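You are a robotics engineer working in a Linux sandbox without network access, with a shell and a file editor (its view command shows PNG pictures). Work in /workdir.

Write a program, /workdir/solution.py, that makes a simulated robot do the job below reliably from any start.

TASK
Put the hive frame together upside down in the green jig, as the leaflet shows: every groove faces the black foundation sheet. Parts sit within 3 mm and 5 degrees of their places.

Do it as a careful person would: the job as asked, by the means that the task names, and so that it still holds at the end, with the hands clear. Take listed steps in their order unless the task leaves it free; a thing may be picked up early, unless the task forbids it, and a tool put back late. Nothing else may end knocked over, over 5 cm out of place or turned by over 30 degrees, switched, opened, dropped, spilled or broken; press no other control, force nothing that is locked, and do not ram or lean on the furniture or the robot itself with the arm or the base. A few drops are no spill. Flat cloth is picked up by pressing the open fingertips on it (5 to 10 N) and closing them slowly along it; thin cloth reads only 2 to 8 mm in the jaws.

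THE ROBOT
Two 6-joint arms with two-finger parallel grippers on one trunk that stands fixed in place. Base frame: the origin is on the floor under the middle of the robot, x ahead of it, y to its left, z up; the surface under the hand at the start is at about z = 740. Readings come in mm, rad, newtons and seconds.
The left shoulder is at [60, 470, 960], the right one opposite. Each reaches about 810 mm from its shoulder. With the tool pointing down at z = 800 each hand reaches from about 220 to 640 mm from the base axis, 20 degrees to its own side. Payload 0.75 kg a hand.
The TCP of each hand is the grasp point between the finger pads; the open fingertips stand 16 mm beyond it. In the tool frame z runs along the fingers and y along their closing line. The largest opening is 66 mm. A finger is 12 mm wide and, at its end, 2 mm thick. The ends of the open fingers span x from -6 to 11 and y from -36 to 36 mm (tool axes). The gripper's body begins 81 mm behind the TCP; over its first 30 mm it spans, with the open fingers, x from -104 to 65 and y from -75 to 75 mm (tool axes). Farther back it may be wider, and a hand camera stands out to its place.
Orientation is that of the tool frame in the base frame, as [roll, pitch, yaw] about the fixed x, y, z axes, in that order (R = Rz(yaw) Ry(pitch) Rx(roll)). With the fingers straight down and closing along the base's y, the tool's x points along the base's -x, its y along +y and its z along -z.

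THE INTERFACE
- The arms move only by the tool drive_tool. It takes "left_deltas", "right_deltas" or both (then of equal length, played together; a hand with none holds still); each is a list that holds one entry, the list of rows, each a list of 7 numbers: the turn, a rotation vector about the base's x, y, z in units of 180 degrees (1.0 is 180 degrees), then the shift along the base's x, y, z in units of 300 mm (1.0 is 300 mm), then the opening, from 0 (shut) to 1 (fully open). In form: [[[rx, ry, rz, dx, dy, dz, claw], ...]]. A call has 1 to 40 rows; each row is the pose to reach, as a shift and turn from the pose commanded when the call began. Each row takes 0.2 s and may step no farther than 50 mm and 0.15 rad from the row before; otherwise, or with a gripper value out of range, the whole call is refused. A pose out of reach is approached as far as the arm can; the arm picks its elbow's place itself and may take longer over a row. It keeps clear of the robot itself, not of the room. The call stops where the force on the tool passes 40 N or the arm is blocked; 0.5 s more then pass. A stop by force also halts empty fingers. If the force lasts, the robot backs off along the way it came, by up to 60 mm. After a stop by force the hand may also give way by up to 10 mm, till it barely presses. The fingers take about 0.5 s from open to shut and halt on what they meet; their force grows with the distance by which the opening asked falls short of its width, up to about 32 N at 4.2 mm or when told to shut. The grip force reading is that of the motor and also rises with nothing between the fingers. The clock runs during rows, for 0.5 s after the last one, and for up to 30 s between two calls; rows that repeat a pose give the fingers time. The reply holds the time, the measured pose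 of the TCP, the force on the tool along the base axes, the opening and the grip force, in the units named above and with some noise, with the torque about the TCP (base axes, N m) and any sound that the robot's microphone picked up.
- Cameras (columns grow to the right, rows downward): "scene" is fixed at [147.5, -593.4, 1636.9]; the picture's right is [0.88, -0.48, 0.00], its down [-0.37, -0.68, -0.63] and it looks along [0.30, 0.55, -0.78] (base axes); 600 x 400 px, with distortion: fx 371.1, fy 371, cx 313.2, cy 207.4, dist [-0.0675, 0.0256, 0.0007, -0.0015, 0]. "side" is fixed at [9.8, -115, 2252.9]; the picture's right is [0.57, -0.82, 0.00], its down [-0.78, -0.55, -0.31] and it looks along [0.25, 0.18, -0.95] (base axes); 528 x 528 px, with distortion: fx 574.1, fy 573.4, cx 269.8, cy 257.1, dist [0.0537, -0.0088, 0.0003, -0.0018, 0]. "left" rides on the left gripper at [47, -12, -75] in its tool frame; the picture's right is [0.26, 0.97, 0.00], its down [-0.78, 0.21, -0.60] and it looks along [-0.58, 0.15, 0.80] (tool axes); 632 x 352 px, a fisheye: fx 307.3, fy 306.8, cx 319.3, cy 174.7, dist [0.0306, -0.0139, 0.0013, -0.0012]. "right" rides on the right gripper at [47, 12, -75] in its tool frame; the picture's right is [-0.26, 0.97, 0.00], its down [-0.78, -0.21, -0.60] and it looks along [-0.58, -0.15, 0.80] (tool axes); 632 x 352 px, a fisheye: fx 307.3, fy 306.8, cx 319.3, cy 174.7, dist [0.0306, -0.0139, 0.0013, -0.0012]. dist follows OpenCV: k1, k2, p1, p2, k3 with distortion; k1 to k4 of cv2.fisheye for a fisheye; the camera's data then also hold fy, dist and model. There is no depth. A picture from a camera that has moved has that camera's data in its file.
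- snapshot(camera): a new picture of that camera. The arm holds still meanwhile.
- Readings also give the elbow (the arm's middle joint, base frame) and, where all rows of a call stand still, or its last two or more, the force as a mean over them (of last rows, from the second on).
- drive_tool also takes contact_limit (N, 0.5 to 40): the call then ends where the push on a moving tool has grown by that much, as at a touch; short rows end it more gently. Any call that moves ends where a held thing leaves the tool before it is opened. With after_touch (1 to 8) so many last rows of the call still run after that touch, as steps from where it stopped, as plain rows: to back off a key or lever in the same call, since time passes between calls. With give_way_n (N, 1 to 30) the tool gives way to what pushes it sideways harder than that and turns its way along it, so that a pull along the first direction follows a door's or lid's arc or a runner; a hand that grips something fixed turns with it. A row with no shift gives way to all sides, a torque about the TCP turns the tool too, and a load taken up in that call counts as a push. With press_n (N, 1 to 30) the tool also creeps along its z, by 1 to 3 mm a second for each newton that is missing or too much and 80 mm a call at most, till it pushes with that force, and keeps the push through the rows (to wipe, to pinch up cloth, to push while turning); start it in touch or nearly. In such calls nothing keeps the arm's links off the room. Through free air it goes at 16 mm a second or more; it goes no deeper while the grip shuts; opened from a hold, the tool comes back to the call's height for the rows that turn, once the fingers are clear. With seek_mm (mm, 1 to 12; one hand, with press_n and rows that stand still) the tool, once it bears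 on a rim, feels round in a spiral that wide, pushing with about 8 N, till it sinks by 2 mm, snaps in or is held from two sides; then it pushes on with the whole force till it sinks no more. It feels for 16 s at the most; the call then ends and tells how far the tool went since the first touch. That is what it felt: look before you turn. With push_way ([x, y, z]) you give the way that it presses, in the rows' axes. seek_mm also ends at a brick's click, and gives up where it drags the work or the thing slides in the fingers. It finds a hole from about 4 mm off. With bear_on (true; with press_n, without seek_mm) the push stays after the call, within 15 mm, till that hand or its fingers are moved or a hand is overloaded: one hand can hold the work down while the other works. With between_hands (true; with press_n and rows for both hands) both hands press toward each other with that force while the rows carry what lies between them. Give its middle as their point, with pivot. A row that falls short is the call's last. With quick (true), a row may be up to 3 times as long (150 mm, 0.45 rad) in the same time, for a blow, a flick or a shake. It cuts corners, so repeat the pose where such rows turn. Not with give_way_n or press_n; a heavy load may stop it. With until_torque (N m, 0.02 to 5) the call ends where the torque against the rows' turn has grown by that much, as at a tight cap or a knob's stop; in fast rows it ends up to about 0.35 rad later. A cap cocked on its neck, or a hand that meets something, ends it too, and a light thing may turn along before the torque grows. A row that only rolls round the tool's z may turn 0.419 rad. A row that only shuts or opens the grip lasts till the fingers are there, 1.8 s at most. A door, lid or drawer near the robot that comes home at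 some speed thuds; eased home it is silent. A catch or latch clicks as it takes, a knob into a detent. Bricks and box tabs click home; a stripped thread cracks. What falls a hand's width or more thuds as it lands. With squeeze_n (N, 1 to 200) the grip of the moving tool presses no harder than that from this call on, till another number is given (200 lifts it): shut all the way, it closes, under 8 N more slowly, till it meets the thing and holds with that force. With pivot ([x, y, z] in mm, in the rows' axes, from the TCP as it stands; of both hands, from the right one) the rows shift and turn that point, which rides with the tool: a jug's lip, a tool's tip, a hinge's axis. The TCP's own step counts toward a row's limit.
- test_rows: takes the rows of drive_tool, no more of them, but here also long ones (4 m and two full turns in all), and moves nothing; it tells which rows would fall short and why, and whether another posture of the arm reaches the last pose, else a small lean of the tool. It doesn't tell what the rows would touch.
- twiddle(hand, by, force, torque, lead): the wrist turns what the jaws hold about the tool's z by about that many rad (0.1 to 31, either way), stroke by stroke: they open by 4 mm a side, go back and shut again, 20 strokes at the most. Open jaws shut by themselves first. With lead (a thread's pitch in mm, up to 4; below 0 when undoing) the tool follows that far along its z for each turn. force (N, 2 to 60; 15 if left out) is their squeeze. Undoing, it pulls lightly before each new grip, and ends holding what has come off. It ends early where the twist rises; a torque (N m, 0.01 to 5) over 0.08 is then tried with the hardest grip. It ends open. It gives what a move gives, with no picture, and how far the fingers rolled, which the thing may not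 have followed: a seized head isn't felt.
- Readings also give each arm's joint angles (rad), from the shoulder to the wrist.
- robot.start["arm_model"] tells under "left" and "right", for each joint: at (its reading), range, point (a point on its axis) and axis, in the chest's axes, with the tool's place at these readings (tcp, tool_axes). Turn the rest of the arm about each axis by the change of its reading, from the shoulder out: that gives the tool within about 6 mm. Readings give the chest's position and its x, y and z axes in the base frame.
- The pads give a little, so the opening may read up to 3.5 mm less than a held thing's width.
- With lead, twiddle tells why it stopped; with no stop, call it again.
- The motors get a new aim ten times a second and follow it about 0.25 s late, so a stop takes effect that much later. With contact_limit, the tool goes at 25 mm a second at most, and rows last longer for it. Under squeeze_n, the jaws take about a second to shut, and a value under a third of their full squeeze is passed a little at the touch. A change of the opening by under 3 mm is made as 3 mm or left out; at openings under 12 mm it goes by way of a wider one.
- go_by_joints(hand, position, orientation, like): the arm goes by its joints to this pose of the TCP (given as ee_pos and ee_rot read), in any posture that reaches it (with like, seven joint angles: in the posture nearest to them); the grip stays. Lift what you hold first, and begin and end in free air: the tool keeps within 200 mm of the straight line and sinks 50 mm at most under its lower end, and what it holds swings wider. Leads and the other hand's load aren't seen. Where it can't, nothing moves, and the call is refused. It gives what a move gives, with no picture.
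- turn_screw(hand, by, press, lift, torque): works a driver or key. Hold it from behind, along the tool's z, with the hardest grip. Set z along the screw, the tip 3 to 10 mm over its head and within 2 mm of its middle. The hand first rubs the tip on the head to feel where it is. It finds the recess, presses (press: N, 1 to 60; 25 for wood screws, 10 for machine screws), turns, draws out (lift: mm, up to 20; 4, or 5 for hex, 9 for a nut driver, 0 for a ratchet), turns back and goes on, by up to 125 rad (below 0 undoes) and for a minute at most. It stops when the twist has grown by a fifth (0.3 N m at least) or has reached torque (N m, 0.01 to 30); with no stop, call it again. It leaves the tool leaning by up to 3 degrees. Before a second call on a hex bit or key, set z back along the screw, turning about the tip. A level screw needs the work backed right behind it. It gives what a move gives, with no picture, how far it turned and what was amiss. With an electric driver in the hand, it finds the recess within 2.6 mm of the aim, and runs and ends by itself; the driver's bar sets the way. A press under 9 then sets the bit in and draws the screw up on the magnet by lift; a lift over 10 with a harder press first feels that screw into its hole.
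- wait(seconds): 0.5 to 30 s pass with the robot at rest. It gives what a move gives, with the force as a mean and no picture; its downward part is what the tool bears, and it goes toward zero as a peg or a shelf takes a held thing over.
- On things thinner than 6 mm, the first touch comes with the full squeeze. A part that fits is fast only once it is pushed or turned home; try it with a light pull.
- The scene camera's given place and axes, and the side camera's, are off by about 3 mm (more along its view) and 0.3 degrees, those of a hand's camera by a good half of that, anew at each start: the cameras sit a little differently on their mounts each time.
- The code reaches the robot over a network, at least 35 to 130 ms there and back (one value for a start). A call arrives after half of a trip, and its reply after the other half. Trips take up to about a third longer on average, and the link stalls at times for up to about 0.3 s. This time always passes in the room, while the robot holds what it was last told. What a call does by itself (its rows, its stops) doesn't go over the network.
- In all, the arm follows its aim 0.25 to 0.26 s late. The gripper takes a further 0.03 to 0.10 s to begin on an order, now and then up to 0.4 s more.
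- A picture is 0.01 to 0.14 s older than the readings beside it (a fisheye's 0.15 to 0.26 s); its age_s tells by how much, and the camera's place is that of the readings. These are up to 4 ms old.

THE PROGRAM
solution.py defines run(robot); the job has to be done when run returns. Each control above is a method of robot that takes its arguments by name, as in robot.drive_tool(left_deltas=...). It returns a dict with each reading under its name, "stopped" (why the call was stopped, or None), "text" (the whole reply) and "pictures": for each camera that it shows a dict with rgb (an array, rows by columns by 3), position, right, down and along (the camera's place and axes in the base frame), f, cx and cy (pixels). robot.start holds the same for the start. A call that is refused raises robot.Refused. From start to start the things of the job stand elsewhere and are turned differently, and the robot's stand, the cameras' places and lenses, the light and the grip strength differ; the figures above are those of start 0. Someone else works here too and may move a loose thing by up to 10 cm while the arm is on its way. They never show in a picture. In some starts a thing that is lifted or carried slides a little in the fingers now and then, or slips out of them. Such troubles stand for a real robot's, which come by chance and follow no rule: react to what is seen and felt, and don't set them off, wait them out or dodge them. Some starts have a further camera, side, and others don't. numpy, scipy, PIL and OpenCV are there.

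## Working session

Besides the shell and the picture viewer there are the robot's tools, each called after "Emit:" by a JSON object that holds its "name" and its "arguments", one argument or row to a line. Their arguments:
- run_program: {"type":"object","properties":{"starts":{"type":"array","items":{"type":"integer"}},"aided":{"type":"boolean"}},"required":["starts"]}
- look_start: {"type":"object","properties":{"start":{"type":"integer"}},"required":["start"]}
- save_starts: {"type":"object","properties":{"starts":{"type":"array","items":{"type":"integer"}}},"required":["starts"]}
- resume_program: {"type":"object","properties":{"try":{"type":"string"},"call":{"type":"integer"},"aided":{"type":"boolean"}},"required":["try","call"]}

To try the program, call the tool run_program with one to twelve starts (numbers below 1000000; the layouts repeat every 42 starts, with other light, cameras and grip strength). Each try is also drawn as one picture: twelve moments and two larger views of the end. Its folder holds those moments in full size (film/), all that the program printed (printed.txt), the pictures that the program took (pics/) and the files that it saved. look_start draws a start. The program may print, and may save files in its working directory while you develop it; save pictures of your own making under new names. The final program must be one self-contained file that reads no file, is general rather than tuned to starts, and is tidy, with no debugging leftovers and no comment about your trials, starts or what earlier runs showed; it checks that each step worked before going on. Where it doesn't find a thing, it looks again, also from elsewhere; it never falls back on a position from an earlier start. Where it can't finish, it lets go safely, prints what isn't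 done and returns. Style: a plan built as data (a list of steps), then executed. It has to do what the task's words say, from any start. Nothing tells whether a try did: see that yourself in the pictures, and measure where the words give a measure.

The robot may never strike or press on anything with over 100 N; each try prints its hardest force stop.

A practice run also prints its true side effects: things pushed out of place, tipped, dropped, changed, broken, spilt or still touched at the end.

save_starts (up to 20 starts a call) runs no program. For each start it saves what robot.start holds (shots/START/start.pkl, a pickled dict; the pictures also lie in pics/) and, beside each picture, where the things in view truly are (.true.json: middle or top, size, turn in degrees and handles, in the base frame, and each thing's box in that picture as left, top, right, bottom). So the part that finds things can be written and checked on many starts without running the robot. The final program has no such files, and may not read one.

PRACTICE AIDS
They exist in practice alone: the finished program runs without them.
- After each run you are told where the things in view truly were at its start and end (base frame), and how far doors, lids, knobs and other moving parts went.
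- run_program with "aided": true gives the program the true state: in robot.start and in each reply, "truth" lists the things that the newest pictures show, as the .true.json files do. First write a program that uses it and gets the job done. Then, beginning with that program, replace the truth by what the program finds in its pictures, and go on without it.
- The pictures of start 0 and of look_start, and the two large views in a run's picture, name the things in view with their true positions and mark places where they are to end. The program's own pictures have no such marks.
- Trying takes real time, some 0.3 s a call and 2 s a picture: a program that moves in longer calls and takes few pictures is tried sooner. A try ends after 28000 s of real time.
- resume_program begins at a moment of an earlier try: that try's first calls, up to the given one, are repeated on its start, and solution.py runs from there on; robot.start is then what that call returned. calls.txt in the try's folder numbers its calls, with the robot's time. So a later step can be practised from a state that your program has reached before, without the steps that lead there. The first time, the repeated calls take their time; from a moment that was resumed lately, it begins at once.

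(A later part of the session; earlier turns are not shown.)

```bash
cd /workdir; cat src/a_geometry* src/b_shapes*
```

```text
"""Put a hive frame together upside down in its jig.

Models of the jig and the parts are fitted to the edges in the hand cameras' pictures. One Kalman filter keeps the
places of all things together with the errors of both arms. Grasps, hand-overs, views and paths are searched for
in that model, and the free hand watches each part go in. Lengths are in mm, angles in rad.
"""
import copy
import itertools
from collections import namedtuple
from operator import itemgetter

import cv2
import numpy as np
from scipy.ndimage import map_coordinates
from scipy.sparse.csgraph import dijkstra
from scipy.spatial import ConvexHull
from scipy.spatial.transform import Rotation

TABLE_Z = 740.0
UP = np.array([0.0, 0.0, 1.0])
X, Y, Z = range(3)
first = itemgetter(0)


class Setback(Exception):
    """A move did not work out; the step starts afresh from what the cameras show."""


# ---------------------------------------------------------------------------------------------------------------------
# Poses: 4 x 4 matrices, singly or in stacks. A twist is a rotation vector followed by a shift.

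def norm(v):
    return np.linalg.norm(v, axis=-1)


def unit(v):
    return v / (norm(v)[..., None] + 1e-12)


def shrunk(v, by):
    return unit(v) * max(norm(v) - by, 0)


def about(axis, angle):
    i, j = (axis + 1) % 3, (axis + 2) % 3
    R = np.zeros(np.shape(angle) + (3, 3))
    R[..., axis, axis] = 1
    R[..., i, i] = R[..., j, j] = np.cos(angle)
    R[..., j, i] = np.sin(angle)
    R[..., i, j] = -np.sin(angle)
    return R


def pose(p=(0, 0, 0), R=np.eye(3)):
    T = np.zeros(np.broadcast_shapes(np.shape(p)[:-1], np.shape(R)[:-2]) + (4, 4))
    T[..., :3, :3], T[..., :3, 3], T[..., 3, 3] = R, p, 1
    return T


def lift(height):
    return pose(np.multiply.outer(height, UP))


def inv(T):
    R = np.swapaxes(T[..., :3, :3], -1, -2)
    return pose(-(R @ T[..., :3, 3:])[..., 0], R)


def apply(T, points):
    return np.asarray(points, float) @ np.swapaxes(T[..., :3, :3], -1, -2) + T[..., None, :3, 3]


def twist(x):
    return pose(x[..., 3:], Rotation.from_rotvec(np.array(x[..., :3])).as_matrix())


def untwist(T):
    return np.concatenate([Rotation.from_matrix(T[..., :3, :3]).as_rotvec(), T[..., :3, 3]], -1)


def adjoint(T):
    R = T[:3, :3]
    return np.block([[R, np.zeros((3, 3))], [np.cross(T[:3, 3], R.T).T, R]])


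def frame_along(z, x):
    """Axes whose z runs along the given z and whose x leans toward the given x."""
    z = unit(np.asarray(z, float))
    y = unit(np.cross(z, x))
    return np.stack([np.cross(y, z), y, np.broadcast_to(z, y.shape)], -1)


def spread(turn, shift, at=np.eye(4)):
    """Covariance of a body's twist, from deviations along the axes of a frame given in the body."""
    A = adjoint(at)
    return A @ np.diag(np.r_[np.ones(3) * turn, np.ones(3) * shift] ** 2) @ A.T


def point_jacobian(points):
    """How points of a body move with its twist."""
    turn = np.cross(np.eye(3), points[:, None]).transpose(0, 2, 1)
    return np.concatenate([turn, np.broadcast_to(np.eye(3), turn.shape)], -1)


# ---------------------------------------------------------------------------------------------------------------------
# The arms

HANDS = ("left", "right")
OTHER = {"left": "right", "right": "left"}
SIGN = {"left": -1, "right": 1}
UPPER_ARM, FOREARM, HAND_LENGTH, FULL_OPENING = np.array([59.5, 0, 300]), 300.0, 199.7, 66.0
STRAIGHT_ELBOW = np.arctan2(UPPER_ARM[X], UPPER_ARM[Z])
JOINT_LOW = np.array([-1.0, -1.2, STRAIGHT_ELBOW + 0.24, -2.9, 0.2, -2.9])
JOINT_HIGH = np.array([2.2, 1.17, 2.7, 2.9, 1.95, 2.9])


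def shoulder(hand):
    return np.array([60.0, -470.0 * SIGN[hand], 960.0])


def forward(hand, q):
    """The tool's pose at the joint angles q."""
    s = SIGN[hand]
    upper = about(Z, s * q[..., 0]) @ about(Y, q[..., 1])
    fore = upper @ about(Y, q[..., 2])
    R = fore @ about(Z, s * q[..., 3]) @ about(Y, q[..., 4]) @ about(Z, s * q[..., 5])
    return pose(shoulder(hand) + upper @ UPPER_ARM + fore[..., Z] * FOREARM + R[..., Z] * HAND_LENGTH, R)


def inverse(hand, T):
    """The joint angles, elbow up and wrist bent forward, that come nearest to the tool pose T."""
    s, upper = SIGN[hand], norm(UPPER_ARM)
    wrist = T[..., :3, 3] - HAND_LENGTH * T[..., :3, Z] - shoulder(hand)
    bend = np.arccos(np.clip((norm(wrist) ** 2 - upper ** 2 - FOREARM ** 2) / (2 * upper * FOREARM), -1, 1))
    swing = np.arctan2(wrist[..., Y], wrist[..., X])
    lean = (np.arctan2(norm(wrist[..., :2]), wrist[..., Z]) - STRAIGHT_ELBOW
            - np.arctan2(FOREARM * np.sin(bend), upper + FOREARM * np.cos(bend)))
    M = about(Y, -(lean + bend + STRAIGHT_ELBOW)) @ about(Z, -swing) @ T[..., :3, :3]
    return np.stack([s * swing, lean, bend + STRAIGHT_ELBOW, s * np.arctan2(M[..., 1, 2], M[..., 0, 2]),
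                     np.arccos(np.clip(M[..., 2, 2], -1, 1)), s * np.arctan2(M[..., 2, 1], -M[..., 2, 0])], -1)


def strain(q):
    """A cost for postures near the joints' limits, infinite beyond them."""
    room = np.minimum(q - JOINT_LOW, JOINT_HIGH - q)
    cost = (np.clip(1 - room / [0.3, 0.15, 0.55, 0.3, 0.35, 0.3], 0, 1) ** 2 * [1, 1, 1.5, 1, 1, 1]).sum(-1)
    return np.where(room.min(-1) > 0, cost, np.inf)


def jacobian(hand, q):
    return untwist(inv(forward(hand, q)) @ forward(hand, q + 1e-5 * np.eye(6))).T * 1e5


def gravity_lever(hand, q):
    """The lever of the hand's weight on each joint, in forearm lengths."""
    heights = (forward(hand, q[..., None, :] + 1e-4 * np.eye(7, 6)) @ [0, 0, -100, 1])[..., Z]
    return (heights[..., 6:] - heights[..., :6]) * 1e4 / FOREARM


# ---------------------------------------------------------------------------------------------------------------------
# Balls (x, y, z, radius) stand in for the arms when clearances and lines of sight are worked out.

BODY_BALLS = np.array(
    [(0, y, -89, 19) for y in (-60, -40, 40, 60)] + [(x, y, -90, 20) for x in (-21, 21) for y in (-25, 0, 25)]
    + [(50, y, -82, 18) for y in (-12, 12)] + [(-50, 0, -110, 18), (0, 0, -125, 36), (0, 0, -160, 44)]
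    + [(x, y, z, 22) for x, z in ((-92, -106), (-98, -122), (-78, -120)) for y in (-6, 6)], float)


def finger_balls(opening):
    balls = []
    for z in (15, 10, 4, -3, -11, -20, -30, -41, -52, -64):
        taper = min(1.0, (17 - z) / 60)
        r = 1.5 + 10 * taper
        across = np.linspace(-3 - 21 * taper + r, 9 + 19 * taper - r, 3)
        balls += [(x, side * (opening / 2 + r), z, r) for x in across for side in (1, -1)]
    return np.array(balls)


def gripper_balls(opening):
    return np.vstack([finger_balls(opening), BODY_BALLS])


def moved(T, balls):
    centres = apply(T, balls[:, :3])
    return np.concatenate([centres, np.broadcast_to(balls[:, 3:], centres.shape[:-1] + (1,))], -1)


def arm_balls(hand, q, on_tool):
    """The given balls on the tool, and those of the arm's links, at the joint angles q."""
    T = forward(hand, q)
    wrist = T[..., :3, 3] - HAND_LENGTH * T[..., :3, Z]
    elbow = shoulder(hand) + about(Z, SIGN[hand] * q[..., 0]) @ about(Y, q[..., 1]) @ UPPER_ARM
    centres = np.stack([wrist + (elbow - wrist) * t for t in np.linspace(0, 1, 6)]
                       + [elbow + (shoulder(hand) - elbow) * t for t in (0.2, 0.4)], -2)
    links = np.concatenate([centres, np.full(centres.shape[:-1] + (1,), 52.0)], -1)
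    return np.concatenate([moved(T, on_tool), links], -2)


def box_distance(points, boxes):
    beyond = np.maximum(boxes[..., 0, :] - points, points - boxes[..., 1, :])
    return norm(np.maximum(beyond, 0)) + np.minimum(beyond.max(-1), 0)


def gaps(balls, solids):
    """Each ball's distance from a list of (pose, boxes), up to 40 mm."""
    gap = np.full(balls.shape[:-1], 40.0)
    for T, boxes in solids:
        local, r = (balls[..., :3] - T[:3, 3]) @ T[:3, :3], balls[..., 3]
        near = box_distance(local, np.array([boxes[:, 0].min(0), boxes[:, 1].max(0)])) - r < gap
        gap[near] = np.minimum(gap[near], box_distance(local[near][:, None], boxes).min(1) - r[near])
    return gap


def ball_gaps(balls, others):
    """Each ball's distance from the nearest of the others."""
    a, b = balls[..., :3], np.swapaxes(others[..., :3], -1, -2)
    square = (a * a).sum(-1)[..., None] + (b * b).sum(-2)[..., None, :] - 2 * a @ b
    return (np.sqrt(np.maximum(square, 0)) - others[..., None, :, 3]).min(-1) - balls[..., 3]


def behind_balls(points, balls, margin=2.5):
    """Which points are hidden by the balls from an eye at the origin."""
    centres = balls[..., :3]
    along = unit(points) @ np.swapaxes(centres, -1, -2)
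    inside = ((balls[..., 3] + margin) ** 2 - (centres * centres).sum(-1))[..., None, :] + along ** 2
    return ((inside > 0) & (along > 0) & (along - np.sqrt(np.maximum(inside, 0)) < norm(points)[..., None])).any(-1)


def behind_boxes(eyes, points, solids, spare=22.0):
    """Which points are hidden from which eyes by boxes that lie farther than `spare` in front of the point."""
    hidden = np.zeros((len(eyes), len(points)), bool)
    for T, boxes in solids:
        origin = apply(inv(T), eyes)[:, None]
        way = apply(inv(T), points) - origin + 1e-9
        for low, high in boxes:
            a, b = (low - origin) / way, (high - origin) / way
            enter, leave = np.minimum(a, b).max(-1), np.maximum(a, b).min(-1)
            hidden |= (enter < leave) & (leave > 0) & (enter < 1 - spare / norm(way))
    return hidden


# ---------------------------------------------------------------------------------------------------------------------
# The things, each a union of convex pieces

GREEN, BROWN, PALE, DARK, WHITE, PALE_ON_WHITE = range(6)


class Shape:
    """A solid with points along its edges, for fitting to pictures, and boxes, for clearances."""

    def __init__(self, pieces, one_box=False, spacing=2.5):
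        self.colours = np.array([colour for colour, _ in pieces])
        boxes = np.array([[corners.min(0), corners.max(0)] for _, corners in pieces])
        self.low, self.high = boxes[:, 0].min(0), boxes[:, 1].max(0)
        self.middle = (self.low + self.high) / 2
        self.boxes = np.array([[self.low, self.high]]) if one_box else boxes
        faces, points, tangents = [], [], []
        for _, corners in pieces:
            planes = ConvexHull(corners).equations
            planes = planes[np.unique(np.round(planes, 4) + 0.0, axis=0, return_index=True)[1]]
            faces.append(planes)
            on = np.abs(corners @ planes[:, :3].T + planes[:, 3]) < 1e-4
            for i, j in itertools.combinations(range(len(corners)), 2):
                if (on[i] & on[j]).sum() >= 2:
                    edge = corners[j] - corners[i]
                    count = max(1, round(norm(edge) / spacing))
                    points += [corners[i] + edge * (k + 0.5) / count for k in range(count)]
                    tangents += [unit(edge)] * count
        most = max(map(len, faces))
        self.planes = np.array([np.vstack([planes] + [planes[:1]] * (most - len(planes))) for planes in faces])
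        self.points, self.tangents = self._true_edges(np.array(points), np.array(tangents))

    def _true_edges(self, points, tangents):
        """Leave out the seams where pieces meet in a flat face or inside the solid."""
        angles = (np.arange(36) + 0.37) * np.pi / 18
        circle = 0.12 * np.stack([np.cos(angles), np.sin(angles)])
        ring = points[:, None] + (frame_along(tangents, [0.31, 0.57, 0.76])[..., :2] @ circle).transpose(0, 2, 1)
        filled = np.zeros(ring.shape[:2], bool)
        for planes in self.planes:
            filled |= (ring @ planes[:, :3].T + planes[:, 3]).max(-1) < 0
        keep = np.flatnonzero((filled.sum(1) < 36) & (np.abs(filled.sum(1) - 18) > 1))
        keep = keep[np.sort(np.unique(np.round(points[keep] * 2) + 0.0, axis=0, return_index=True)[1])]
        return points[keep], tangents[keep]

    def cast(self, origins, rays):
        """The distance along each ray to the solid, and the colour and normal of the face that it meets."""
        depth, colour, normal = np.full(len(rays), np.inf), np.full(len(rays), -1), np.zeros((len(rays), 3))
        origins, rays = np.broadcast_to(origins, rays.shape), rays + 1e-9
        a, b = (self.low - origins) / rays, (self.high - origins) / rays
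        near = np.flatnonzero(np.maximum(a, b).min(1) > np.maximum(np.minimum(a, b).max(1), 0))
        planes, shape = self.planes.reshape(-1, 4), (len(near),) + self.planes.shape[:2]
        slope = (rays[near] @ planes[:, :3].T).reshape(shape)
        cross = -(origins[near] @ planes[:, :3].T + planes[:, 3]).reshape(shape) / slope
        entries = np.where(slope < 0, cross, -np.inf)
        enter = entries.max(2)
        enter[(enter > np.where(slope < 0, np.inf, cross).min(2)) | (enter < 0)] = np.inf
        row, piece = np.arange(len(near)), enter.argmin(1)
        depth[near], colour[near] = enter[row, piece], self.colours[piece]
        normal[near] = self.planes[piece, entries[row, piece].argmax(1), :3]
        return depth, colour, normal

    def is_edge_on(self, T):
        """Whether little of the solid faces an eye in whose frame it has the pose T."""
        areas = 1 / (self.high - self.low)
        return np.abs(unit(inv(T)[:3, 3] - self.middle)) @ areas < 0.22 * areas.max()

    def grid(self, spacing):
        axes = [np.linspace(a, b, int(np.ceil((b - a) / spacing)) + 1) for a, b in zip(self.low, self.high)]
        return np.array(list(itertools.product(*axes)))


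def cast(scene, rays, origins=np.zeros((1, 3))):
    """The first of a list of (shape, pose) that each ray meets: distance, colour, normal and its index."""
    depth, normal = np.full(len(rays), np.inf), np.zeros((len(rays), 3))
    colour, index = np.full(len(rays), -1), np.full(len(rays), -1)
    for k, (shape, T) in enumerate(scene):
        d, c, n = shape.cast(apply(inv(T), origins), rays @ T[:3, :3])
        hit = d < depth
        depth[hit], colour[hit], normal[hit], index[hit] = d[hit], c[hit], n[hit] @ T[:3, :3].T, k
    return depth, colour, normal, index


def box(xs, ys, zs):
    return np.array(list(itertools.product(xs, ys, zs)), float)


def prism(xz, ys):
    return np.array([(x, y, z) for x, z in xz for y in ys], float)


def mirrored(corners, *axes):
    copies = [corners]
    for axis in axes:
        copies += [c * (1 - 2 * np.eye(3)[axis]) for c in copies]
    return copies


def painted(colour, pieces):
    return [(colour, corners) for corners in pieces]


PLATE_HEIGHT, POST_HEIGHT, SLOT_X = 14.0, 53.5, 97.8
LUG_HEIGHT, NOTCH_Z, END_HEIGHT, SHEET_Z = 9.5, 149.5, 159.0, 12.5


def jig_shape():
    """Origin in the middle of the plate's top, x along it."""
    pieces = [(GREEN, box((-150, 150), (-50, 50), (-PLATE_HEIGHT, 0)))]
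    for back, front, tip in ((80.25, 92.25, 89.4), (115.3, 103.4, 106.2)):
        post = np.vstack([box((back, front), (14.6, 27.8), (0,)), box((back, tip), (16.1, 27.8), (POST_HEIGHT,)),
                          [(front, 14.6, 47), (front, 27.8, 47), (back, 14.6, 47)]])
        pieces += painted(BROWN, mirrored(post, X, Y))
    stop = prism([(121.3, 0), (132.8, 0), (132.8, 13.7), (123.4, 13.7), (121.3, 8)], (-14.5, 14.5))
    return Shape(pieces + painted(BROWN, mirrored(stop, X)))


def top_bar_shape():
    """Lying as in the jig, the groove on top."""
    pieces = [box((-92.5, 92.5), (-13.5, 13.5), (0, SHEET_Z))]
    pieces += mirrored(box((-92.5, 92.5), (2.6, 13.5), (SHEET_Z, 18.7)), Y)
    pieces += mirrored(box((92.5, 103.4), (-10.6, 10.6), (0, LUG_HEIGHT)), X)
    pieces += mirrored(box((103.4, 120.65), (-13.5, 13.5), (0, LUG_HEIGHT)), X)
    return Shape(painted(PALE, pieces), one_box=True)


def bottom_bar_shape():
    """Lying as in the jig, the groove underneath."""
    pieces = [box((-92.2, 92.2), (-12.6, 12.6), (4.7, 9.5))] + mirrored(box((-92.2, 92.2), (2.8, 12.6), (0, 4.7)), Y)
    pieces += mirrored(box((92.2, 103.1), (-9.4, 9.4), (4.7, 9.5)), X)
    pieces += mirrored(box((92.2, 103.1), (2.8, 9.4), (0, 4.7)), X, Y)
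    return Shape(painted(PALE, pieces), one_box=True)


def end_bar_shape():
    """Standing on its fork, x across its width, the groove on the -y face."""
    faces = (-4.8, 4.8)
    outlines = [[(13.2, 0), (17.5, 0), (17.5, LUG_HEIGHT), (11.3, LUG_HEIGHT), (11.3, 3.5)],
                [(2.1, LUG_HEIGHT), (17.5, LUG_HEIGHT), (17.5, 58.3), (14.2, 66), (2.1, 66)],
                [(2.1, 66), (14.2, 66), (14.2, NOTCH_Z), (5.4, NOTCH_Z), (2.1, 143.3)],
                [(9.9, NOTCH_Z), (14.2, NOTCH_Z), (14.2, END_HEIGHT), (11.6, END_HEIGHT), (9.9, 155.5)]]
    pieces = [half for outline in outlines for half in mirrored(prism(outline, faces), X)]
    return Shape(painted(PALE, pieces + [box((-5.4, 5.4), (-1.7, 4.8), (LUG_HEIGHT, NOTCH_Z))]), one_box=True)


def sheet_shape():
    """Standing on a long edge, along x."""
    half = [(91.6, 0), (95.5, 3.9), (95.5, 137.1), (91.6, 141)]
    return Shape([(DARK, prism(half + [(-x, z) for x, z in half], (-1.5, 1.5)))])


def rest_shape():
    rails = mirrored(box((67.5, 76), (-48.6, 48.6), (8.7, 20)), X)
    return Shape(painted(BROWN, [box((-90, 90), (-55, 55), (0, 8.7))] + rails))


def rack_shape():
    pieces = [box((-100, 100), (-60, 60), (0, 10))]
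    for side in (1, -1):
        pieces += mirrored(box((35, 65), (-30 + side * 5.2, -30 + side * 8.6), (10, 40)), X)
        pieces += mirrored(box((51.2, 62.2), (35 + side * 3, 35 + side * 9), (10, 41)), X)
    return Shape(painted(BROWN, pieces))


def leaflet_shape():
    """The leaning panel, from its foot up along z."""
    shape = Shape([(WHITE, box((-210, 210), (0, 4), (0, 304)))], spacing=8)
    shape.boxes = shape.boxes + [(-10, -6, 0), (10, 100, 10)]
    return shape


SHAPES = {"jig": jig_shape(), "leaflet": leaflet_shape(), "rest": rest_shape(), "rack": rack_shape(),
          "top bar": top_bar_shape(), "bottom bar": bottom_bar_shape(), "sheet": sheet_shape()}
END_BARS = ("end bar A", "end bar B")
SHAPES.update(dict.fromkeys(END_BARS, end_bar_shape()))

# Things that are looked for together, each with its pose over the table in the group's frame.
GROUPS = {
    "jig": {"jig": lift(PLATE_HEIGHT)},
    "leaflet": {"leaflet": pose(R=about(X, -0.51))},
    "rest": {"rest": pose(), "top bar": pose((0, -30, 20)), "bottom bar": pose((0, 30, 20))},
    "rack": {"rack": pose(), "end bar A": pose((-50, -30, 10)), "end bar B": pose((50, -30, 10)),
             "sheet": pose((0, 35, 10))},
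}

# The table, the robot's stand and trunk and the neighbouring work place; then the room that unseen things may take up.
FURNITURE = (np.eye(4), np.array([[(-2000, -2000, 0), (2000, 2000, TABLE_Z)], [(-900, -900, 0), (195, 900, 840)],
                                  [(-900, -220, 0), (50, 220, 1600)], [(0, -2000, 0), (2000, -585, 860)],
                                  [(0, -2000, 0), (2000, -495, 765)]], float))
UNSEEN = (np.eye(4), np.array([[(290, -700, 0), (2000, 600, 915)], [(640, -700, 0), (2000, 600, 1010)]], float))


def turned(shape, axis, angle=np.pi):
    """A turn of a part about its middle."""
    return pose(shape.middle) @ pose(R=about(axis, angle)) @ pose(-shape.middle)


def lying_poses(shape):
    """The ways in which a part may lie on the table, but for a half turn about its length."""
    length, width, thickness = np.argsort(shape.low - shape.high)
    size, axes = shape.high - shape.low, np.eye(3)
    return [lift(size[up] / 2) @ pose(R=frame_along(axes[up], axes[length]).T) @ pose(-shape.middle)
            for up in (thickness, width) if size[up] < 1.6 * size[thickness]]


FINGER_ROOM = 15.0
BAR_SKEWS = (0, -0.1, 0.1, -0.2, 0.2, -0.3, 0.3)
Grasps = namedtuple("Grasps", "tool width cost")
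Kind = namedtuple("Kind", "grasps symmetries tips gate caught drops rolls skews groove")
Groove = namedtuple("Groove", "along facing half_length")


def pick_out(rows, which):
    return type(rows)(*(column[which] for column in rows))


def grasp_set(shape, pinches, weight):
    """Tool poses on a part from (closing axis, width, contact points). Shallow and lopsided grips cost more."""
    sets = []
    for axis, width, contacts in pinches:
        sides = frame_along(np.eye(3)[axis], np.eye(3)[(axis + 1) % 3]) @ about(Z, np.arange(36) * np.pi / 18)
        turns = np.concatenate([sides @ about(X, np.pi / 2), sides @ about(X, -np.pi / 2)])
        opened = gripper_balls(width + FINGER_ROOM)
        for contact, (short, cost) in itertools.product(contacts, ((2, 0), (8, 0.15), (13, 0.8), (15, 1.8))):
            T = pose(contact, turns) @ lift(-short)
            gap = gaps(moved(T, opened), [(np.eye(4), shape.boxes)])
            T = T[(gap.min(1) > 2) & (gap[:, -len(BODY_BALLS):].min(1) > 10)]
            cost += weight * (norm(contact - shape.middle) / 60) ** 2
            sets.append((T, np.full(len(T), width), np.full(len(T), cost)))
    return Grasps(*map(np.concatenate, zip(*sets)))


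def part_kind(name, pinches, weight, symmetry_axes, **rest):
    symmetries = [np.eye(4)] + [turned(SHAPES[name], axis) for axis in symmetry_axes]
    return Kind(grasp_set(SHAPES[name], pinches, weight), symmetries, **rest)


# tips: the points that go in first. gate: the height over the seat at which they enter. caught: the height from which
# the part slides home by itself. drops, rolls: how high and how aslant it may be let go where the hand can't do better.
# skews: how aslant the fingers may take it.
KINDS = {
    "top bar": part_kind(
        "top bar", [(Y, 27.0, [(x, 0, 12) for x in range(-75, 76, 15)]),
                    (Z, 18.7, [(x, 0, 9.4) for x in range(-60, 61, 30)])], 0.8, [Z],
        tips=np.array([(-105, 0, 0), (105, 0, 0.0)]), gate=POST_HEIGHT, caught=40,
        drops=(0, 6, 12, 18, 26, 34), rolls=(0, -0.09, 0.09), skews=BAR_SKEWS, groove=Groove(X, UP, 80)),
    "bottom bar": part_kind(
        "bottom bar", [(Y, 25.2, [(x, 0, 5) for x in range(-75, 76, 15)]),
                       (Z, 9.5, [(x, 0, 4.8) for x in range(-60, 61, 30)])], 0.5, [Z],
        tips=np.array([(-98, 0, 0), (98, 0, 0.0)]), gate=END_HEIGHT - NOTCH_Z, caught=4.5,
        drops=(0,), rolls=(0, -0.05, 0.05), skews=BAR_SKEWS, groove=Groove(X, -UP, 80)),
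    "sheet": part_kind(
        "sheet", [(Y, 3.0, [(x, 0, z) for x in (-82, -66, -45, -22, 0, 22, 45, 66, 82) for z in (13, 128)]
                   + [(x, 0, z) for x in (-82, 82) for z in (30, 50, 70.5, 91, 111)])], 0.4, [X, Y, Z],
        tips=np.array([(-94, 0, 0), (94, 0, 0.0)]), gate=END_HEIGHT - SHEET_Z, caught=70,
        drops=(0, 12, 24, 36, 50), rolls=(0,), skews=(0, -0.08, 0.08), groove=None),
}
KINDS.update(dict.fromkeys(END_BARS, part_kind(
    END_BARS[0], [(Y, 9.6, [(0, 0, z) for z in range(26, 140, 16)]),
                  (X, 28.4, [(0, 0, z) for z in range(80, 141, 20)])], 0.15, [],
    tips=np.array([(-12, 0, 0), (12, 0, 0.0)]), gate=POST_HEIGHT, caught=4.5,
    drops=(0,), rolls=(0,), skews=(0,), groove=Groove(Z, np.array([0, -1.0, 0]), 55))))
```

```bash
cd /workdir; cat src/c_vision*
```

```text
# ---------------------------------------------------------------------------------------------------------------------
# Pictures

CLIPPED = 236


def sigmoid(x):
    return 1 / (1 + np.exp(-np.clip(x, -30, 30)))


def sample(image, uv):
    """The image's values at the pixel positions uv."""
    flat = uv.reshape(len(uv), -1, 2).astype(np.float32)
    values = cv2.remap(image, flat[..., 0], flat[..., 1], cv2.INTER_LINEAR, borderMode=cv2.BORDER_REPLICATE)
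    return values.reshape(uv.shape[:-1] + image.shape[2:])


class Lens:
    def __init__(self, data):
        self.size = np.array(data["rgb"].shape[1::-1])
        self.focal, self.centre = np.array([data["f"], data["fy"]]), np.array([data["cx"], data["cy"]])
        self.k, self.fisheye = np.array(data["dist"], float), data["model"] == "fisheye"

    def project(self, points):
        k = self.k
        if self.fisheye:
            r = norm(points[..., :2]) + 1e-9
            angle = np.minimum(np.arctan2(r, points[..., Z]), 1.5)
            flat = points[..., :2] * (angle * np.polyval(np.r_[k[3::-1], 1], angle ** 2) / r)[..., None]
        else:
            x, y = (np.clip(points[..., i] / np.maximum(points[..., Z], 1e-3), -1.5, 1.5) for i in (X, Y))
            r2 = x * x + y * y
            gain = 1 + r2 * (k[0] + r2 * (k[1] + r2 * k[4]))
            flat = np.stack([x * gain + 2 * k[2] * x * y + k[3] * (r2 + 2 * x * x),
                             y * gain + k[2] * (r2 + 2 * y * y) + 2 * k[3] * x * y], -1)
        return flat * self.focal + self.centre

    def rays(self, uv):
        flat = (uv - self.centre) / self.focal
        if self.fisheye:
            angle = r = norm(flat) + 1e-9
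            for _ in range(5):
                angle = r / np.polyval(np.r_[self.k[3::-1], 1], angle ** 2)
            return np.concatenate([flat * (np.sin(angle) / r)[..., None], np.cos(angle)[..., None]], -1)
        rays = np.concatenate([flat, np.ones(flat.shape[:-1] + (1,))], -1)
        for _ in range(8):
            rays[..., :2] += (uv - self.project(rays)) / self.focal
        return unit(rays)

    def shows(self, uv, border=4):
        return ((uv > border) & (uv < self.size - 1 - border)).all(-1)

    def pixels(self, step):
        return np.stack(np.meshgrid(*(np.arange(step // 2, n, step) for n in self.size)), -1)


def camera_pose(data):
    U, _, V = np.linalg.svd(np.array([data["right"], data["down"], data["along"]]).T)
    return pose(data["position"], U @ V)


class View:
    """A lens and the balls, in the camera's frame, that stand in its way."""

    def __init__(self, lens, balls):
        self.lens, self.balls = lens, balls

    def sees(self, points, scene=()):
        """Which points, given in the camera's frame, are in plain view."""
        seen = self.lens.shows(self.lens.project(points)) & (points[:, Z] > 5)
        seen[seen] = ~behind_balls(points[seen], self.balls)
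        seen[seen] = cast(scene, unit(points[seen]))[0] > norm(points[seen]) - 0.4
        return seen


class Picture(View):
    """An image with a map for each colour, judged against the grey of the table."""

    # In the shade, pale wood may look brown and brown wood dark; the dark sheet may shine brownish or plain grey.
    # In full light pale wood looks white, which is of no help in front of the leaflet.
    LOOKS_LIKE = np.float32([[1, 0, 0, 0, 0, 0], [0, 1, 0.45, 0.25, 0, 0.45], [0, 0, 1, 0, 0, 1], [0, 0.3, 0, 1, 0, 0],
                             [0, 0, 0, 0, 1, -0.42]])

    def __init__(self, data, camera, balls, grey=None):
        super().__init__(Lens(data), balls)
        self.smooth = cv2.GaussianBlur(data["rgb"].astype(np.float32), (0, 0), 0.65)
        red, green, blue = np.moveaxis(np.log(self.smooth + 6), -1, 0)
        tones = np.stack([red - green, green - blue, green], -1)
        self.grey = self._table_grey(tones, camera, grey)
        redder, yellower, lighter = np.moveaxis(tones - self.grey, -1, 0)
        clipped = sigmoid((self.smooth[..., 0] - CLIPPED) / 4)
        green = sigmoid((-redder - 0.17) / 0.04) * sigmoid((yellower - 0.1) / 0.05) * (1 - clipped)
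        brown = (np.maximum(sigmoid((redder - 0.4 * yellower - 0.09) / 0.02), clipped)
                 * sigmoid((yellower - 0.285) / 0.025) * sigmoid((lighter + 1.5) / 0.15))
        rest = (1 - green) * (1 - brown)
        pale = rest * np.maximum(sigmoid((yellower - 0.13) / 0.03) * sigmoid((lighter + 0.9 * yellower + 0.4) / 0.08),
                                 np.maximum(sigmoid((lighter - 0.42) / 0.05), clipped))
        dark = (rest - pale) * sigmoid((-lighter - 0.62) / 0.1)
        white = rest * np.maximum(sigmoid((lighter - 0.3) / 0.06), clipped) * sigmoid((0.22 - yellower) / 0.04)
        self.colours = np.stack([green, brown, pale, dark, white], -1).astype(np.float32)
        self.maps = np.maximum(self.colours @ self.LOOKS_LIKE, 0)
        self.maps[..., DARK] += 0.32 * (rest - pale - dark)

    def _table_grey(self, tones, camera, before):
        """The commonest dull tone among the pixels that look at the table."""
        uv = self.lens.pixels(5).reshape(-1, 2)
        rays = self.lens.rays(uv)
        down = rays @ camera[:3, :3].T
        depth = (TABLE_Z - camera[Z, 3]) / np.minimum(down[:, Z], -1e-3)
        x, y, _ = (camera[:3, 3] + down * depth[:, None]).T
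        uv = uv[(x > 220) & (x < 700) & (np.abs(y) < 520) & ~behind_balls(rays * depth[:, None], self.balls, 6)]
        colours = self.smooth[uv[:, 1], uv[:, 0]]
        tones = tones[uv[:, 1], uv[:, 0]][(colours.min(1) > 45) & (colours.max(1) < 235)]
        grey = np.array([0.04, 0.04, 4.8]) if before is None else before
        for radius in (0.2, 0.15, 0.1, 0.08, 0.06) if before is None else (0.06, 0.05):
            like = (norm(tones[:, :2] - grey[:2]) < radius) & ((before is None) | (np.abs(tones[:, 2] - grey[2]) < 0.4))
            if like.sum() > 150:
                grey = np.median(tones[like], 0)
        return grey


# ---------------------------------------------------------------------------------------------------------------------
# Fitting a shape to a picture. Poses are those of the thing in the camera's frame.

Outline = namedtuple("Outline", "points outward colour crease narrow length")
Fit = namedtuple("Fit", "pose information pull noise seen matched filled")
PALE_BLOOM = 0.3


def outline(view, shape, T, others):
    """The shape's edges in view, with their outward directions in the picture and the colours on either side."""
    lens, scene = view.lens, [(shape, T)] + others
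    seen = view.sees(apply(T, shape.points), scene)
    points = shape.points[seen]
    uv = lens.project(apply(T, points))
    along = lens.project(apply(T, points + shape.tangents[seen])) - uv
    outward = unit(along)[:, ::-1] * [1, -1]
    (_, colour_a, normal_a, thing_a), (_, colour_b, normal_b, thing_b) = (
        cast(scene, lens.rays(uv + side * outward)) for side in (-0.9, 0.9))
    swapped = thing_a != 0
    outward[swapped] *= -1
    deeper = cast(scene[:1], lens.rays(uv - 3.2 * outward))[2]
    narrow = (deeper * np.where(swapped[:, None], normal_b, normal_a)).sum(1) < 0.9
    crease = colour_a == colour_b
    keep = ((thing_a == 0) | (thing_b == 0)) & (norm(along) > 0.15) & ~(crease & ((normal_a * normal_b).sum(1) > 0.9))
    colour, against = np.where(swapped, [colour_b, colour_a], [colour_a, colour_b])
    colour[(colour == PALE) & (against == WHITE)] = PALE_ON_WHITE
    return pick_out(Outline(points, outward, colour, crease, narrow, np.minimum(norm(along), 1)), keep)


def too_few(edges):
    return edges.length[~edges.crease].sum() < 12


def edge_jacobian(lens, T, edges):
    """How far the edges move outward in the picture with the thing's twist."""
    seen = apply(T, edges.points)
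    by_point = np.stack([lens.project(seen + 0.01 * axis) - lens.project(seen) for axis in T[:3, :3].T], -1) * 100
    return np.einsum("ni,nij->nj", edges.outward, by_point @ point_jacobian(edges.points))


def edge_profiles(picture, edges, T, reach):
    """Across each edge point: offsets, how much each looks like that edge, the slope, and whether its colour lies inside."""
    steps = np.arange(-reach - 3, reach + 3.01, 0.5)
    line = picture.lens.project(apply(T, edges.points))[:, None] + steps[:, None] * edges.outward[:, None]
    beside = edges.outward[:, None, ::-1] * [1, -1]
    strips = [sample(picture.smooth, line + k * beside) for k in (-1, 0, 1)]
    profile = sum(strips) / 3
    slope = np.pad(norm(profile[:, 2:] - profile[:, :-2]), ((0, 0), (1, 1)))
    own = sample(picture.maps, line)[np.arange(len(line)), :, edges.colour]
    inner, outer = (own[:, :-12] + own[:, 2:-10]) / 2, (own[:, 10:-2] + own[:, 12:]) / 2
    possible = np.minimum(inner / 0.4, 1)
    likely = np.maximum(~edges.crease[:, None] * (inner - outer), 0.5 * possible)
    before, here, after = slope[:, 4:-8], slope[:, 6:-6], slope[:, 8:-4]
    peak = (here >= slope[:, 5:-7]) & (here > slope[:, 7:-5]) & (here > 4)
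    parallel = here ** 2 / (here ** 2 + norm(strips[2] - strips[0])[:, 6:-6] ** 2 + 1e-6)
    offsets = steps[6:-6] + np.clip(0.5 * (before - after) / np.minimum(before - 2 * here + after, -1e-3), -0.5, 0.5)
    offsets -= PALE_BLOOM * (~edges.crease & (edges.colour == PALE))[:, None]
    return offsets, peak * likely * parallel * here / (here + 10), possible[:, 2 * reach]


def find_edges(picture, edges, T, reach):
    """For each edge point: the offset to the picture's edge, the trust in it, and whether its colour lies inside."""
    offsets, scores, inside = edge_profiles(picture, edges, T, reach)
    scores = scores * np.exp(-0.5 * (offsets / reach) ** 2)
    best = np.arange(len(scores)), scores.argmax(1)
    return offsets[best], np.where(scores[best] > 0.13, scores[best], 0), inside


def climb(score, mean, scatter, to_pixels, finest, rng):
    """The point, in standard deviations, that best weighs a score against its own size, by ever narrower sampling."""
    for _ in range(7):
        width = np.sqrt(((to_pixels @ scatter) ** 2).sum(1).mean())
        if width < finest:
            break
        tries = mean + np.vstack([np.zeros(6), rng.normal(size=(500, 6)) @ scatter.T])
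        best = tries[np.argsort((tries ** 2).sum(1) / 2 - score(tries, width))[:24]]
        mean = best[:8].mean(0)
        scatter = np.linalg.cholesky(1.3 * np.cov(best.T) + 0.04 * scatter @ scatter.T)
    return mean


def fit_by_colour(picture, edges, guess, root, rng):
    """Where the outline best has the thing's colour inside and not outside."""
    rim = pick_out(edges, rng.permutation(np.flatnonzero(~edges.crease))[:160])

    def score(tries, width):
        blur = float(np.clip(0.35 * width, 1, 8))
        maps = cv2.GaussianBlur(picture.maps, (0, 0), blur)
        uv = picture.lens.project(apply(guess @ twist(tries @ root.T), rim.points))
        contrast = sample(maps, uv - (1.5 + blur) * rim.outward) - sample(maps, uv + (1.5 + blur) * rim.outward)
        return 60 * (contrast[:, np.arange(len(rim.colour)), rim.colour] * picture.lens.shows(uv)).mean(1)

    return climb(score, np.zeros(6), 1.4 * np.eye(6), edge_jacobian(picture.lens, guess, rim) @ root, 2.0, rng)


def fit_by_edges(picture, edges, guess, root, start, rng):
    """Where, within a few pixels of the start, most of the thing's edges lie on edges of the picture."""
    edges = pick_out(edges, rng.permutation(len(edges.points))[:320])
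    T = guess @ twist(root @ start)
    offsets, scores, _ = edge_profiles(picture, edges, T, 8)
    scores *= (edges.length * np.where(edges.narrow & ~edges.crease, 0.5, 1))[:, None]
    to_pixels = edge_jacobian(picture.lens, T, edges) @ root
    shifts = np.arange(-10, 10.01, 0.5)

    def score(tries, width):
        table = (scores[..., None] * np.exp(-0.5 * ((offsets[..., None] - shifts) / max(0.6, 0.4 * width)) ** 2)).max(1)
        index = np.clip(np.round(2 * (tries - start) @ to_pixels.T + 20), 0, 40).astype(int)
        return 100 * table[np.arange(len(table)), index].sum(1) / edges.length.sum()

    scatter = np.linalg.inv(np.eye(6) / 1.5 ** 2 + to_pixels.T @ to_pixels / len(to_pixels) / 1.6 ** 2)
    return climb(score, start, np.linalg.cholesky(scatter), to_pixels, 0.45, rng)


def edge_information(lens, T, edges, weight, offset):
    """What offsets of the edges tell about the twist, given that the whole outline may look a bit wide or narrow."""
    J = np.column_stack([edge_jacobian(lens, T, edges), ~edges.crease, offset])
    sums = J.T @ (J * (weight * edges.length * np.where(edges.narrow, 0.4, 1))[:, None])
    sums -= np.outer(sums[6], sums[6]) / (sums[6, 6] + 1 / 0.3 ** 2)
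    return sums[:6, :6], sums[:6, 7]


def fit_noise(T, edges):
    """The part of a fit's error that more edge points don't average out."""
    centre = edges.points.mean(0)
    sight = centre - inv(T)[:3, 3]
    return spread(0.003, 0.1 + norm(sight) * np.array([0.0006, 0.0006, 0.004]),
                  pose(centre, frame_along(sight, [0.31, 0.57, 0.76])))


def fit_shape(picture, shape, guess, covariance, others, rng):
    """Fit the shape near the guessed pose. None if too little of it is in view."""
    covariance = covariance + spread(1e-4, 0.02)
    root, prior = np.linalg.cholesky(covariance), np.linalg.inv(covariance)
    edges = outline(picture, shape, guess, others)
    if too_few(edges):
        return None
    start = fit_by_colour(picture, edges, guess, root, rng)
    if start.any():
        edges = outline(picture, shape, guess @ twist(root @ start), others)
        if too_few(edges):
            return None
    T = guess @ twist(root @ fit_by_edges(picture, edges, guess, root, start, rng))
    for reach in (3, 3, 2, 2, 2):
        offset, trust, inside = find_edges(picture, edges, T, reach)
        weight = trust / (1 + (4 * offset / reach) ** 2) ** 2 * (2 / reach) ** 2
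        information, pull = edge_information(picture.lens, T, edges, weight, offset)
        step = np.linalg.solve(information + prior, pull - prior @ untwist(inv(guess) @ T))
        T, pull = T @ twist(step), pull - information @ step
    offset, trust, inside = find_edges(picture, edges, T, 3)
    matched = (trust > 0) & (offset < 1.2) & (offset > np.where(edges.narrow, -3.5, -1.2))
    beside = picture.lens.project(apply(T, edges.points))[:, None] + edges.outward[:, None] * [[-2], [2]]
    rim = edges.length * ~edges.crease * (sample(picture.smooth, beside).min((1, 2)) < CLIPPED)
    if rim.sum() < 10:
        return None
    return Fit(T, information, pull, fit_noise(T, edges), rim.sum(), matched @ rim / rim.sum(), inside @ rim / rim.sum())


def surprise(fit, guess, covariance):
    """The squared distance, in standard deviations, between a fit and the guess."""
    H = fit.information
    pull = fit.pull - H @ untwist(inv(fit.pose) @ guess)
    return pull @ np.linalg.pinv(H + H @ (covariance + fit.noise) @ H, 1e-12, hermitian=True) @ pull


def groove_evidence(picture, shape, groove, T, others):
    """Above zero if the picture shows the groove on the face where the pose T has it, below if on the other."""
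    along = np.eye(3)[groove.along]
    across = np.cross(along, groove.facing)
    for side in (1, -1):
        face = side * groove.facing
        line = shape.middle + face * (shape.high - shape.middle + 0.1) + np.outer(
            np.linspace(-groove.half_length, groove.half_length, 30), along)
        line, normal, sideways = apply(T, line), T[:3, :3] @ face, T[:3, :3] @ across
        strips = line[:, None] + np.outer([-7, -1.5, 0, 1.5, 7], sideways)
        uv = picture.lens.project(strips)
        seen = picture.sees(strips.reshape(-1, 3), others).reshape(-1, 5).all(1)
        seen &= (unit(line) @ normal < -0.3) & (norm(uv[:, 0] - uv[:, 4]) > 10)
        if seen.sum() >= 6:
            blue = sample(picture.smooth, uv[seen])[..., 2]
            contrast = np.median(np.log((blue[:, [0, 4]].min(1) + 6) / (blue[:, 1:4].min(1) + 6)))
            plain = -0.4 if np.median(blue) > CLIPPED else -0.8
            return side * np.interp(contrast, (-0.15, -0.08, 0.04, 0.1, 0.2), (0, plain, plain, 0, 1))
    return 0.0


def colour_marks(members):
    """Sets of (points, colour, weight) where a group of (shape, pose) shows a colour or, weighted below zero, doesn't."""
    marks, flat = [], []
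    for shape, T in members:
        grid, size = shape.grid(12) - shape.middle, shape.high - shape.low
        if np.ptp(apply(T, grid)[:, Z]) < 100:
            flat.append((shape, T))
            continue
        rim = grid[(np.abs(grid) > size / 2 - 1)[:, size > 20].any(1)]
        marks += [(apply(T, rim * (1 + side * (size > 20) / size) + shape.middle), shape.colours[0], weight)
                  for side, weight in ((-20, 0.6), (28, -0.5))]
    if flat:
        corners = np.vstack([apply(T, shape.grid(1e3)) for shape, T in flat])
        low, high = corners.min(0) - 15, corners.max(0) + 15
        step = max(5.0, np.sqrt((high - low)[:2].prod() / 900))
        above = box(np.arange(low[X], high[X], step), np.arange(low[Y], high[Y], step), (500,))
        depth, colour, _, _ = cast(flat, np.tile(-UP, (len(above), 1)), above)
        level = min(20.0, corners[:, Z].max()) * 0.7
        for c in set(colour) - {-1}:
            marks += [(above[colour == c] - np.outer(depth[colour == c], UP), c, 1.0),
                      (above[colour != c] * [1, 1, 0] + level * UP, c, -1.0)]
    return marks


class Evidence:
    """The colours that (picture, camera) views show at points over the table, but for what the known things explain."""

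    CELL = 5.0
    XS, YS = np.arange(200, 950, CELL), np.arange(-640, 640, CELL)

    def __init__(self, views, known):
        self.layers, self.views = {}, []
        for picture, camera in views:
            uv = picture.lens.pixels(4)
            rays = picture.lens.rays(uv.reshape(-1, 2))
            explained = cast([(shape, inv(camera) @ T) for shape, T in known], rays)[1]
            masks = [~behind_balls(rays * 2000, picture.balls)] + [~np.isin(explained, (c, WHITE)) for c in range(5)]
            masks = np.column_stack(masks).reshape(*uv.shape[:2], 6).astype(np.float32)
            masks = cv2.resize(cv2.erode(masks, np.ones((2, 2))), tuple(picture.lens.size))
            self.views.append((picture.lens, inv(camera), masks[..., 0].copy(), picture.colours * masks[..., 1:]))

    def layer(self, z):
        if z not in self.layers:
            points, total, seen_by = box(self.XS, self.YS, (TABLE_Z + z,)), 0, 0.3
            for lens, to_camera, free, maps in self.views:
                local = apply(to_camera, points).reshape(len(self.XS), len(self.YS), 3)
                uv = lens.project(local)
                seen = (lens.shows(uv) * (local[..., Z] > 5) * sample(free, uv))[..., None]
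                total, seen_by = total + seen * sample(maps, uv), seen_by + seen
            self.layers[z] = (total / seen_by).astype(np.float32)
        return self.layers[z]

    def find_standing(self, members, yaws):
        """The place on the table that best fits a group of (shape, pose), after its score of up to 1."""
        marks, rows, columns = colour_marks(members), len(self.XS), len(self.YS)
        size = int(max(norm(points[:, :2]).max() for points, _, _ in marks) / self.CELL) + 2
        scores = np.zeros((len(yaws), rows, columns), np.float32)
        for points, c, weight in marks:
            points = points[np.linspace(0, len(points) - 1, min(len(points), 110)).astype(int)]
            heights = np.where(points[:, Z] < 30, np.round(points[:, Z] / 10) * 10, np.round(points[:, Z] / 20) * 20)
            padded = {z: np.pad(self.layer(z)[..., c], size) * np.float32(weight / len(points)) for z in set(heights)}
            for score, yaw in zip(scores, yaws):
                cells = np.round((points @ about(Z, yaw).T)[:, :2] / self.CELL).astype(int) + size
                for (i, j), z in zip(cells, heights):
                    score += padded[z][i:i + rows, j:j + columns]
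        k, i, j = np.unravel_index(scores.argmax(), scores.shape)
        return (scores.max() / sum(max(weight, 0) for _, _, weight in marks),
                pose((self.XS[i], self.YS[j], TABLE_Z), about(Z, yaws[k])))

    def find_fallen(self, shape, near, rng):
        """Poses of any kind, around a point, that fit a part: the best first, each after its score of up to 1."""
        heights, corner = np.arange(0, 220, self.CELL), np.array([self.XS[0], self.YS[0], TABLE_Z])
        volume = np.stack([self.layer(z)[..., shape.colours[0]] for z in heights], -1)
        volume *= (np.hypot(self.XS[:, None] - near[X], self.YS - near[Y]) < 380)[..., None]
        size, grid = shape.high - shape.low, shape.grid(14) - shape.middle
        broad = size > size.min()
        grid = np.unique(grid * broad, axis=0)
        rim = grid[(np.abs(grid) > size / 2 - 1)[:, broad].any(1)]
        inner, outer, corners = grid * (1 - 10 / size), rim * (1 + 18 / size), shape.grid(1e3) - shape.middle

        def score(T):
            inside, outside = (map_coordinates(volume, (apply(T, points) - corner).T / self.CELL, order=1).mean(0)
                               for points in (inner, outer))
            return inside - 0.7 * outside - 0.02 * np.maximum(TABLE_Z - apply(T, corners)[..., Z].min(1), 0)

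        for _ in range(3):
            chances = volume.ravel().astype(float) ** 6 + 1e-12
            seeds = np.unravel_index(rng.choice(volume.size, 12000, p=chances / chances.sum()), volume.shape)
            T = pose(corner + self.CELL * np.column_stack(seeds), Rotation.random(12000, random_state=rng).as_matrix())
            for keep, shift in zip((150, 100, 60, 40, 20, 10, 5, 5), (20, 16, 12, 8, 6, 4, 2, 1)):
                best = T[np.argsort(-score(T))[:keep]]
                steps = rng.normal(size=(3000, 6)) * shift * [0.012, 0.012, 0.012, 1, 1, 1] * (rng.random((3000, 6)) < 0.5)
                T = np.vstack([best, best[rng.integers(keep, size=3000)] @ twist(steps)])
            T = T[[score(T).argmax()]]
            yield score(T)[0], T[0] @ pose(-shape.middle)
            for i, j, _ in np.round((apply(T[0], inner) - corner) / self.CELL).astype(int):
                volume[max(i - 3, 0):i + 4, max(j - 3, 0):j + 4] = 0


def settle_turn(views, shape, T, known, rng):
    """The way round that a fallen part lies, given where its length runs: the pose that best fits the views' edges."""
    length, width, thickness = np.argsort(shape.low - shape.high)
    covariance, options = spread(np.where(np.arange(3) == length, 0.15, 0.04), 5, pose(shape.middle)), []
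    if shape.high[width] - shape.low[width] > 100:
        return T
    level = pose(apply(T, [shape.middle])[0], frame_along(T[:3, length], UP))
    level = level @ pose(R=frame_along(np.eye(3)[length], np.eye(3)[thickness]).T) @ pose(-shape.middle)
    for roll, end_over_end in itertools.product(np.arange(4) * np.pi / 2, (0, np.pi)):
        guess = level @ turned(shape, length, roll) @ turned(shape, thickness, end_over_end)
        fits = [(camera, fit_shape(picture, shape, inv(camera) @ guess, covariance,
                                   [(other, inv(camera) @ U) for other, U in known], rng)) for picture, camera in views]
        fits = [(fit.matched ** 3 * min(fit.seen, 150), camera @ fit.pose) for camera, fit in fits if fit]
        if fits:
            options.append((sum(merit for merit, _ in fits), max(fits, key=first)[1]))
    return max(options, key=first)[1] if options else T
```

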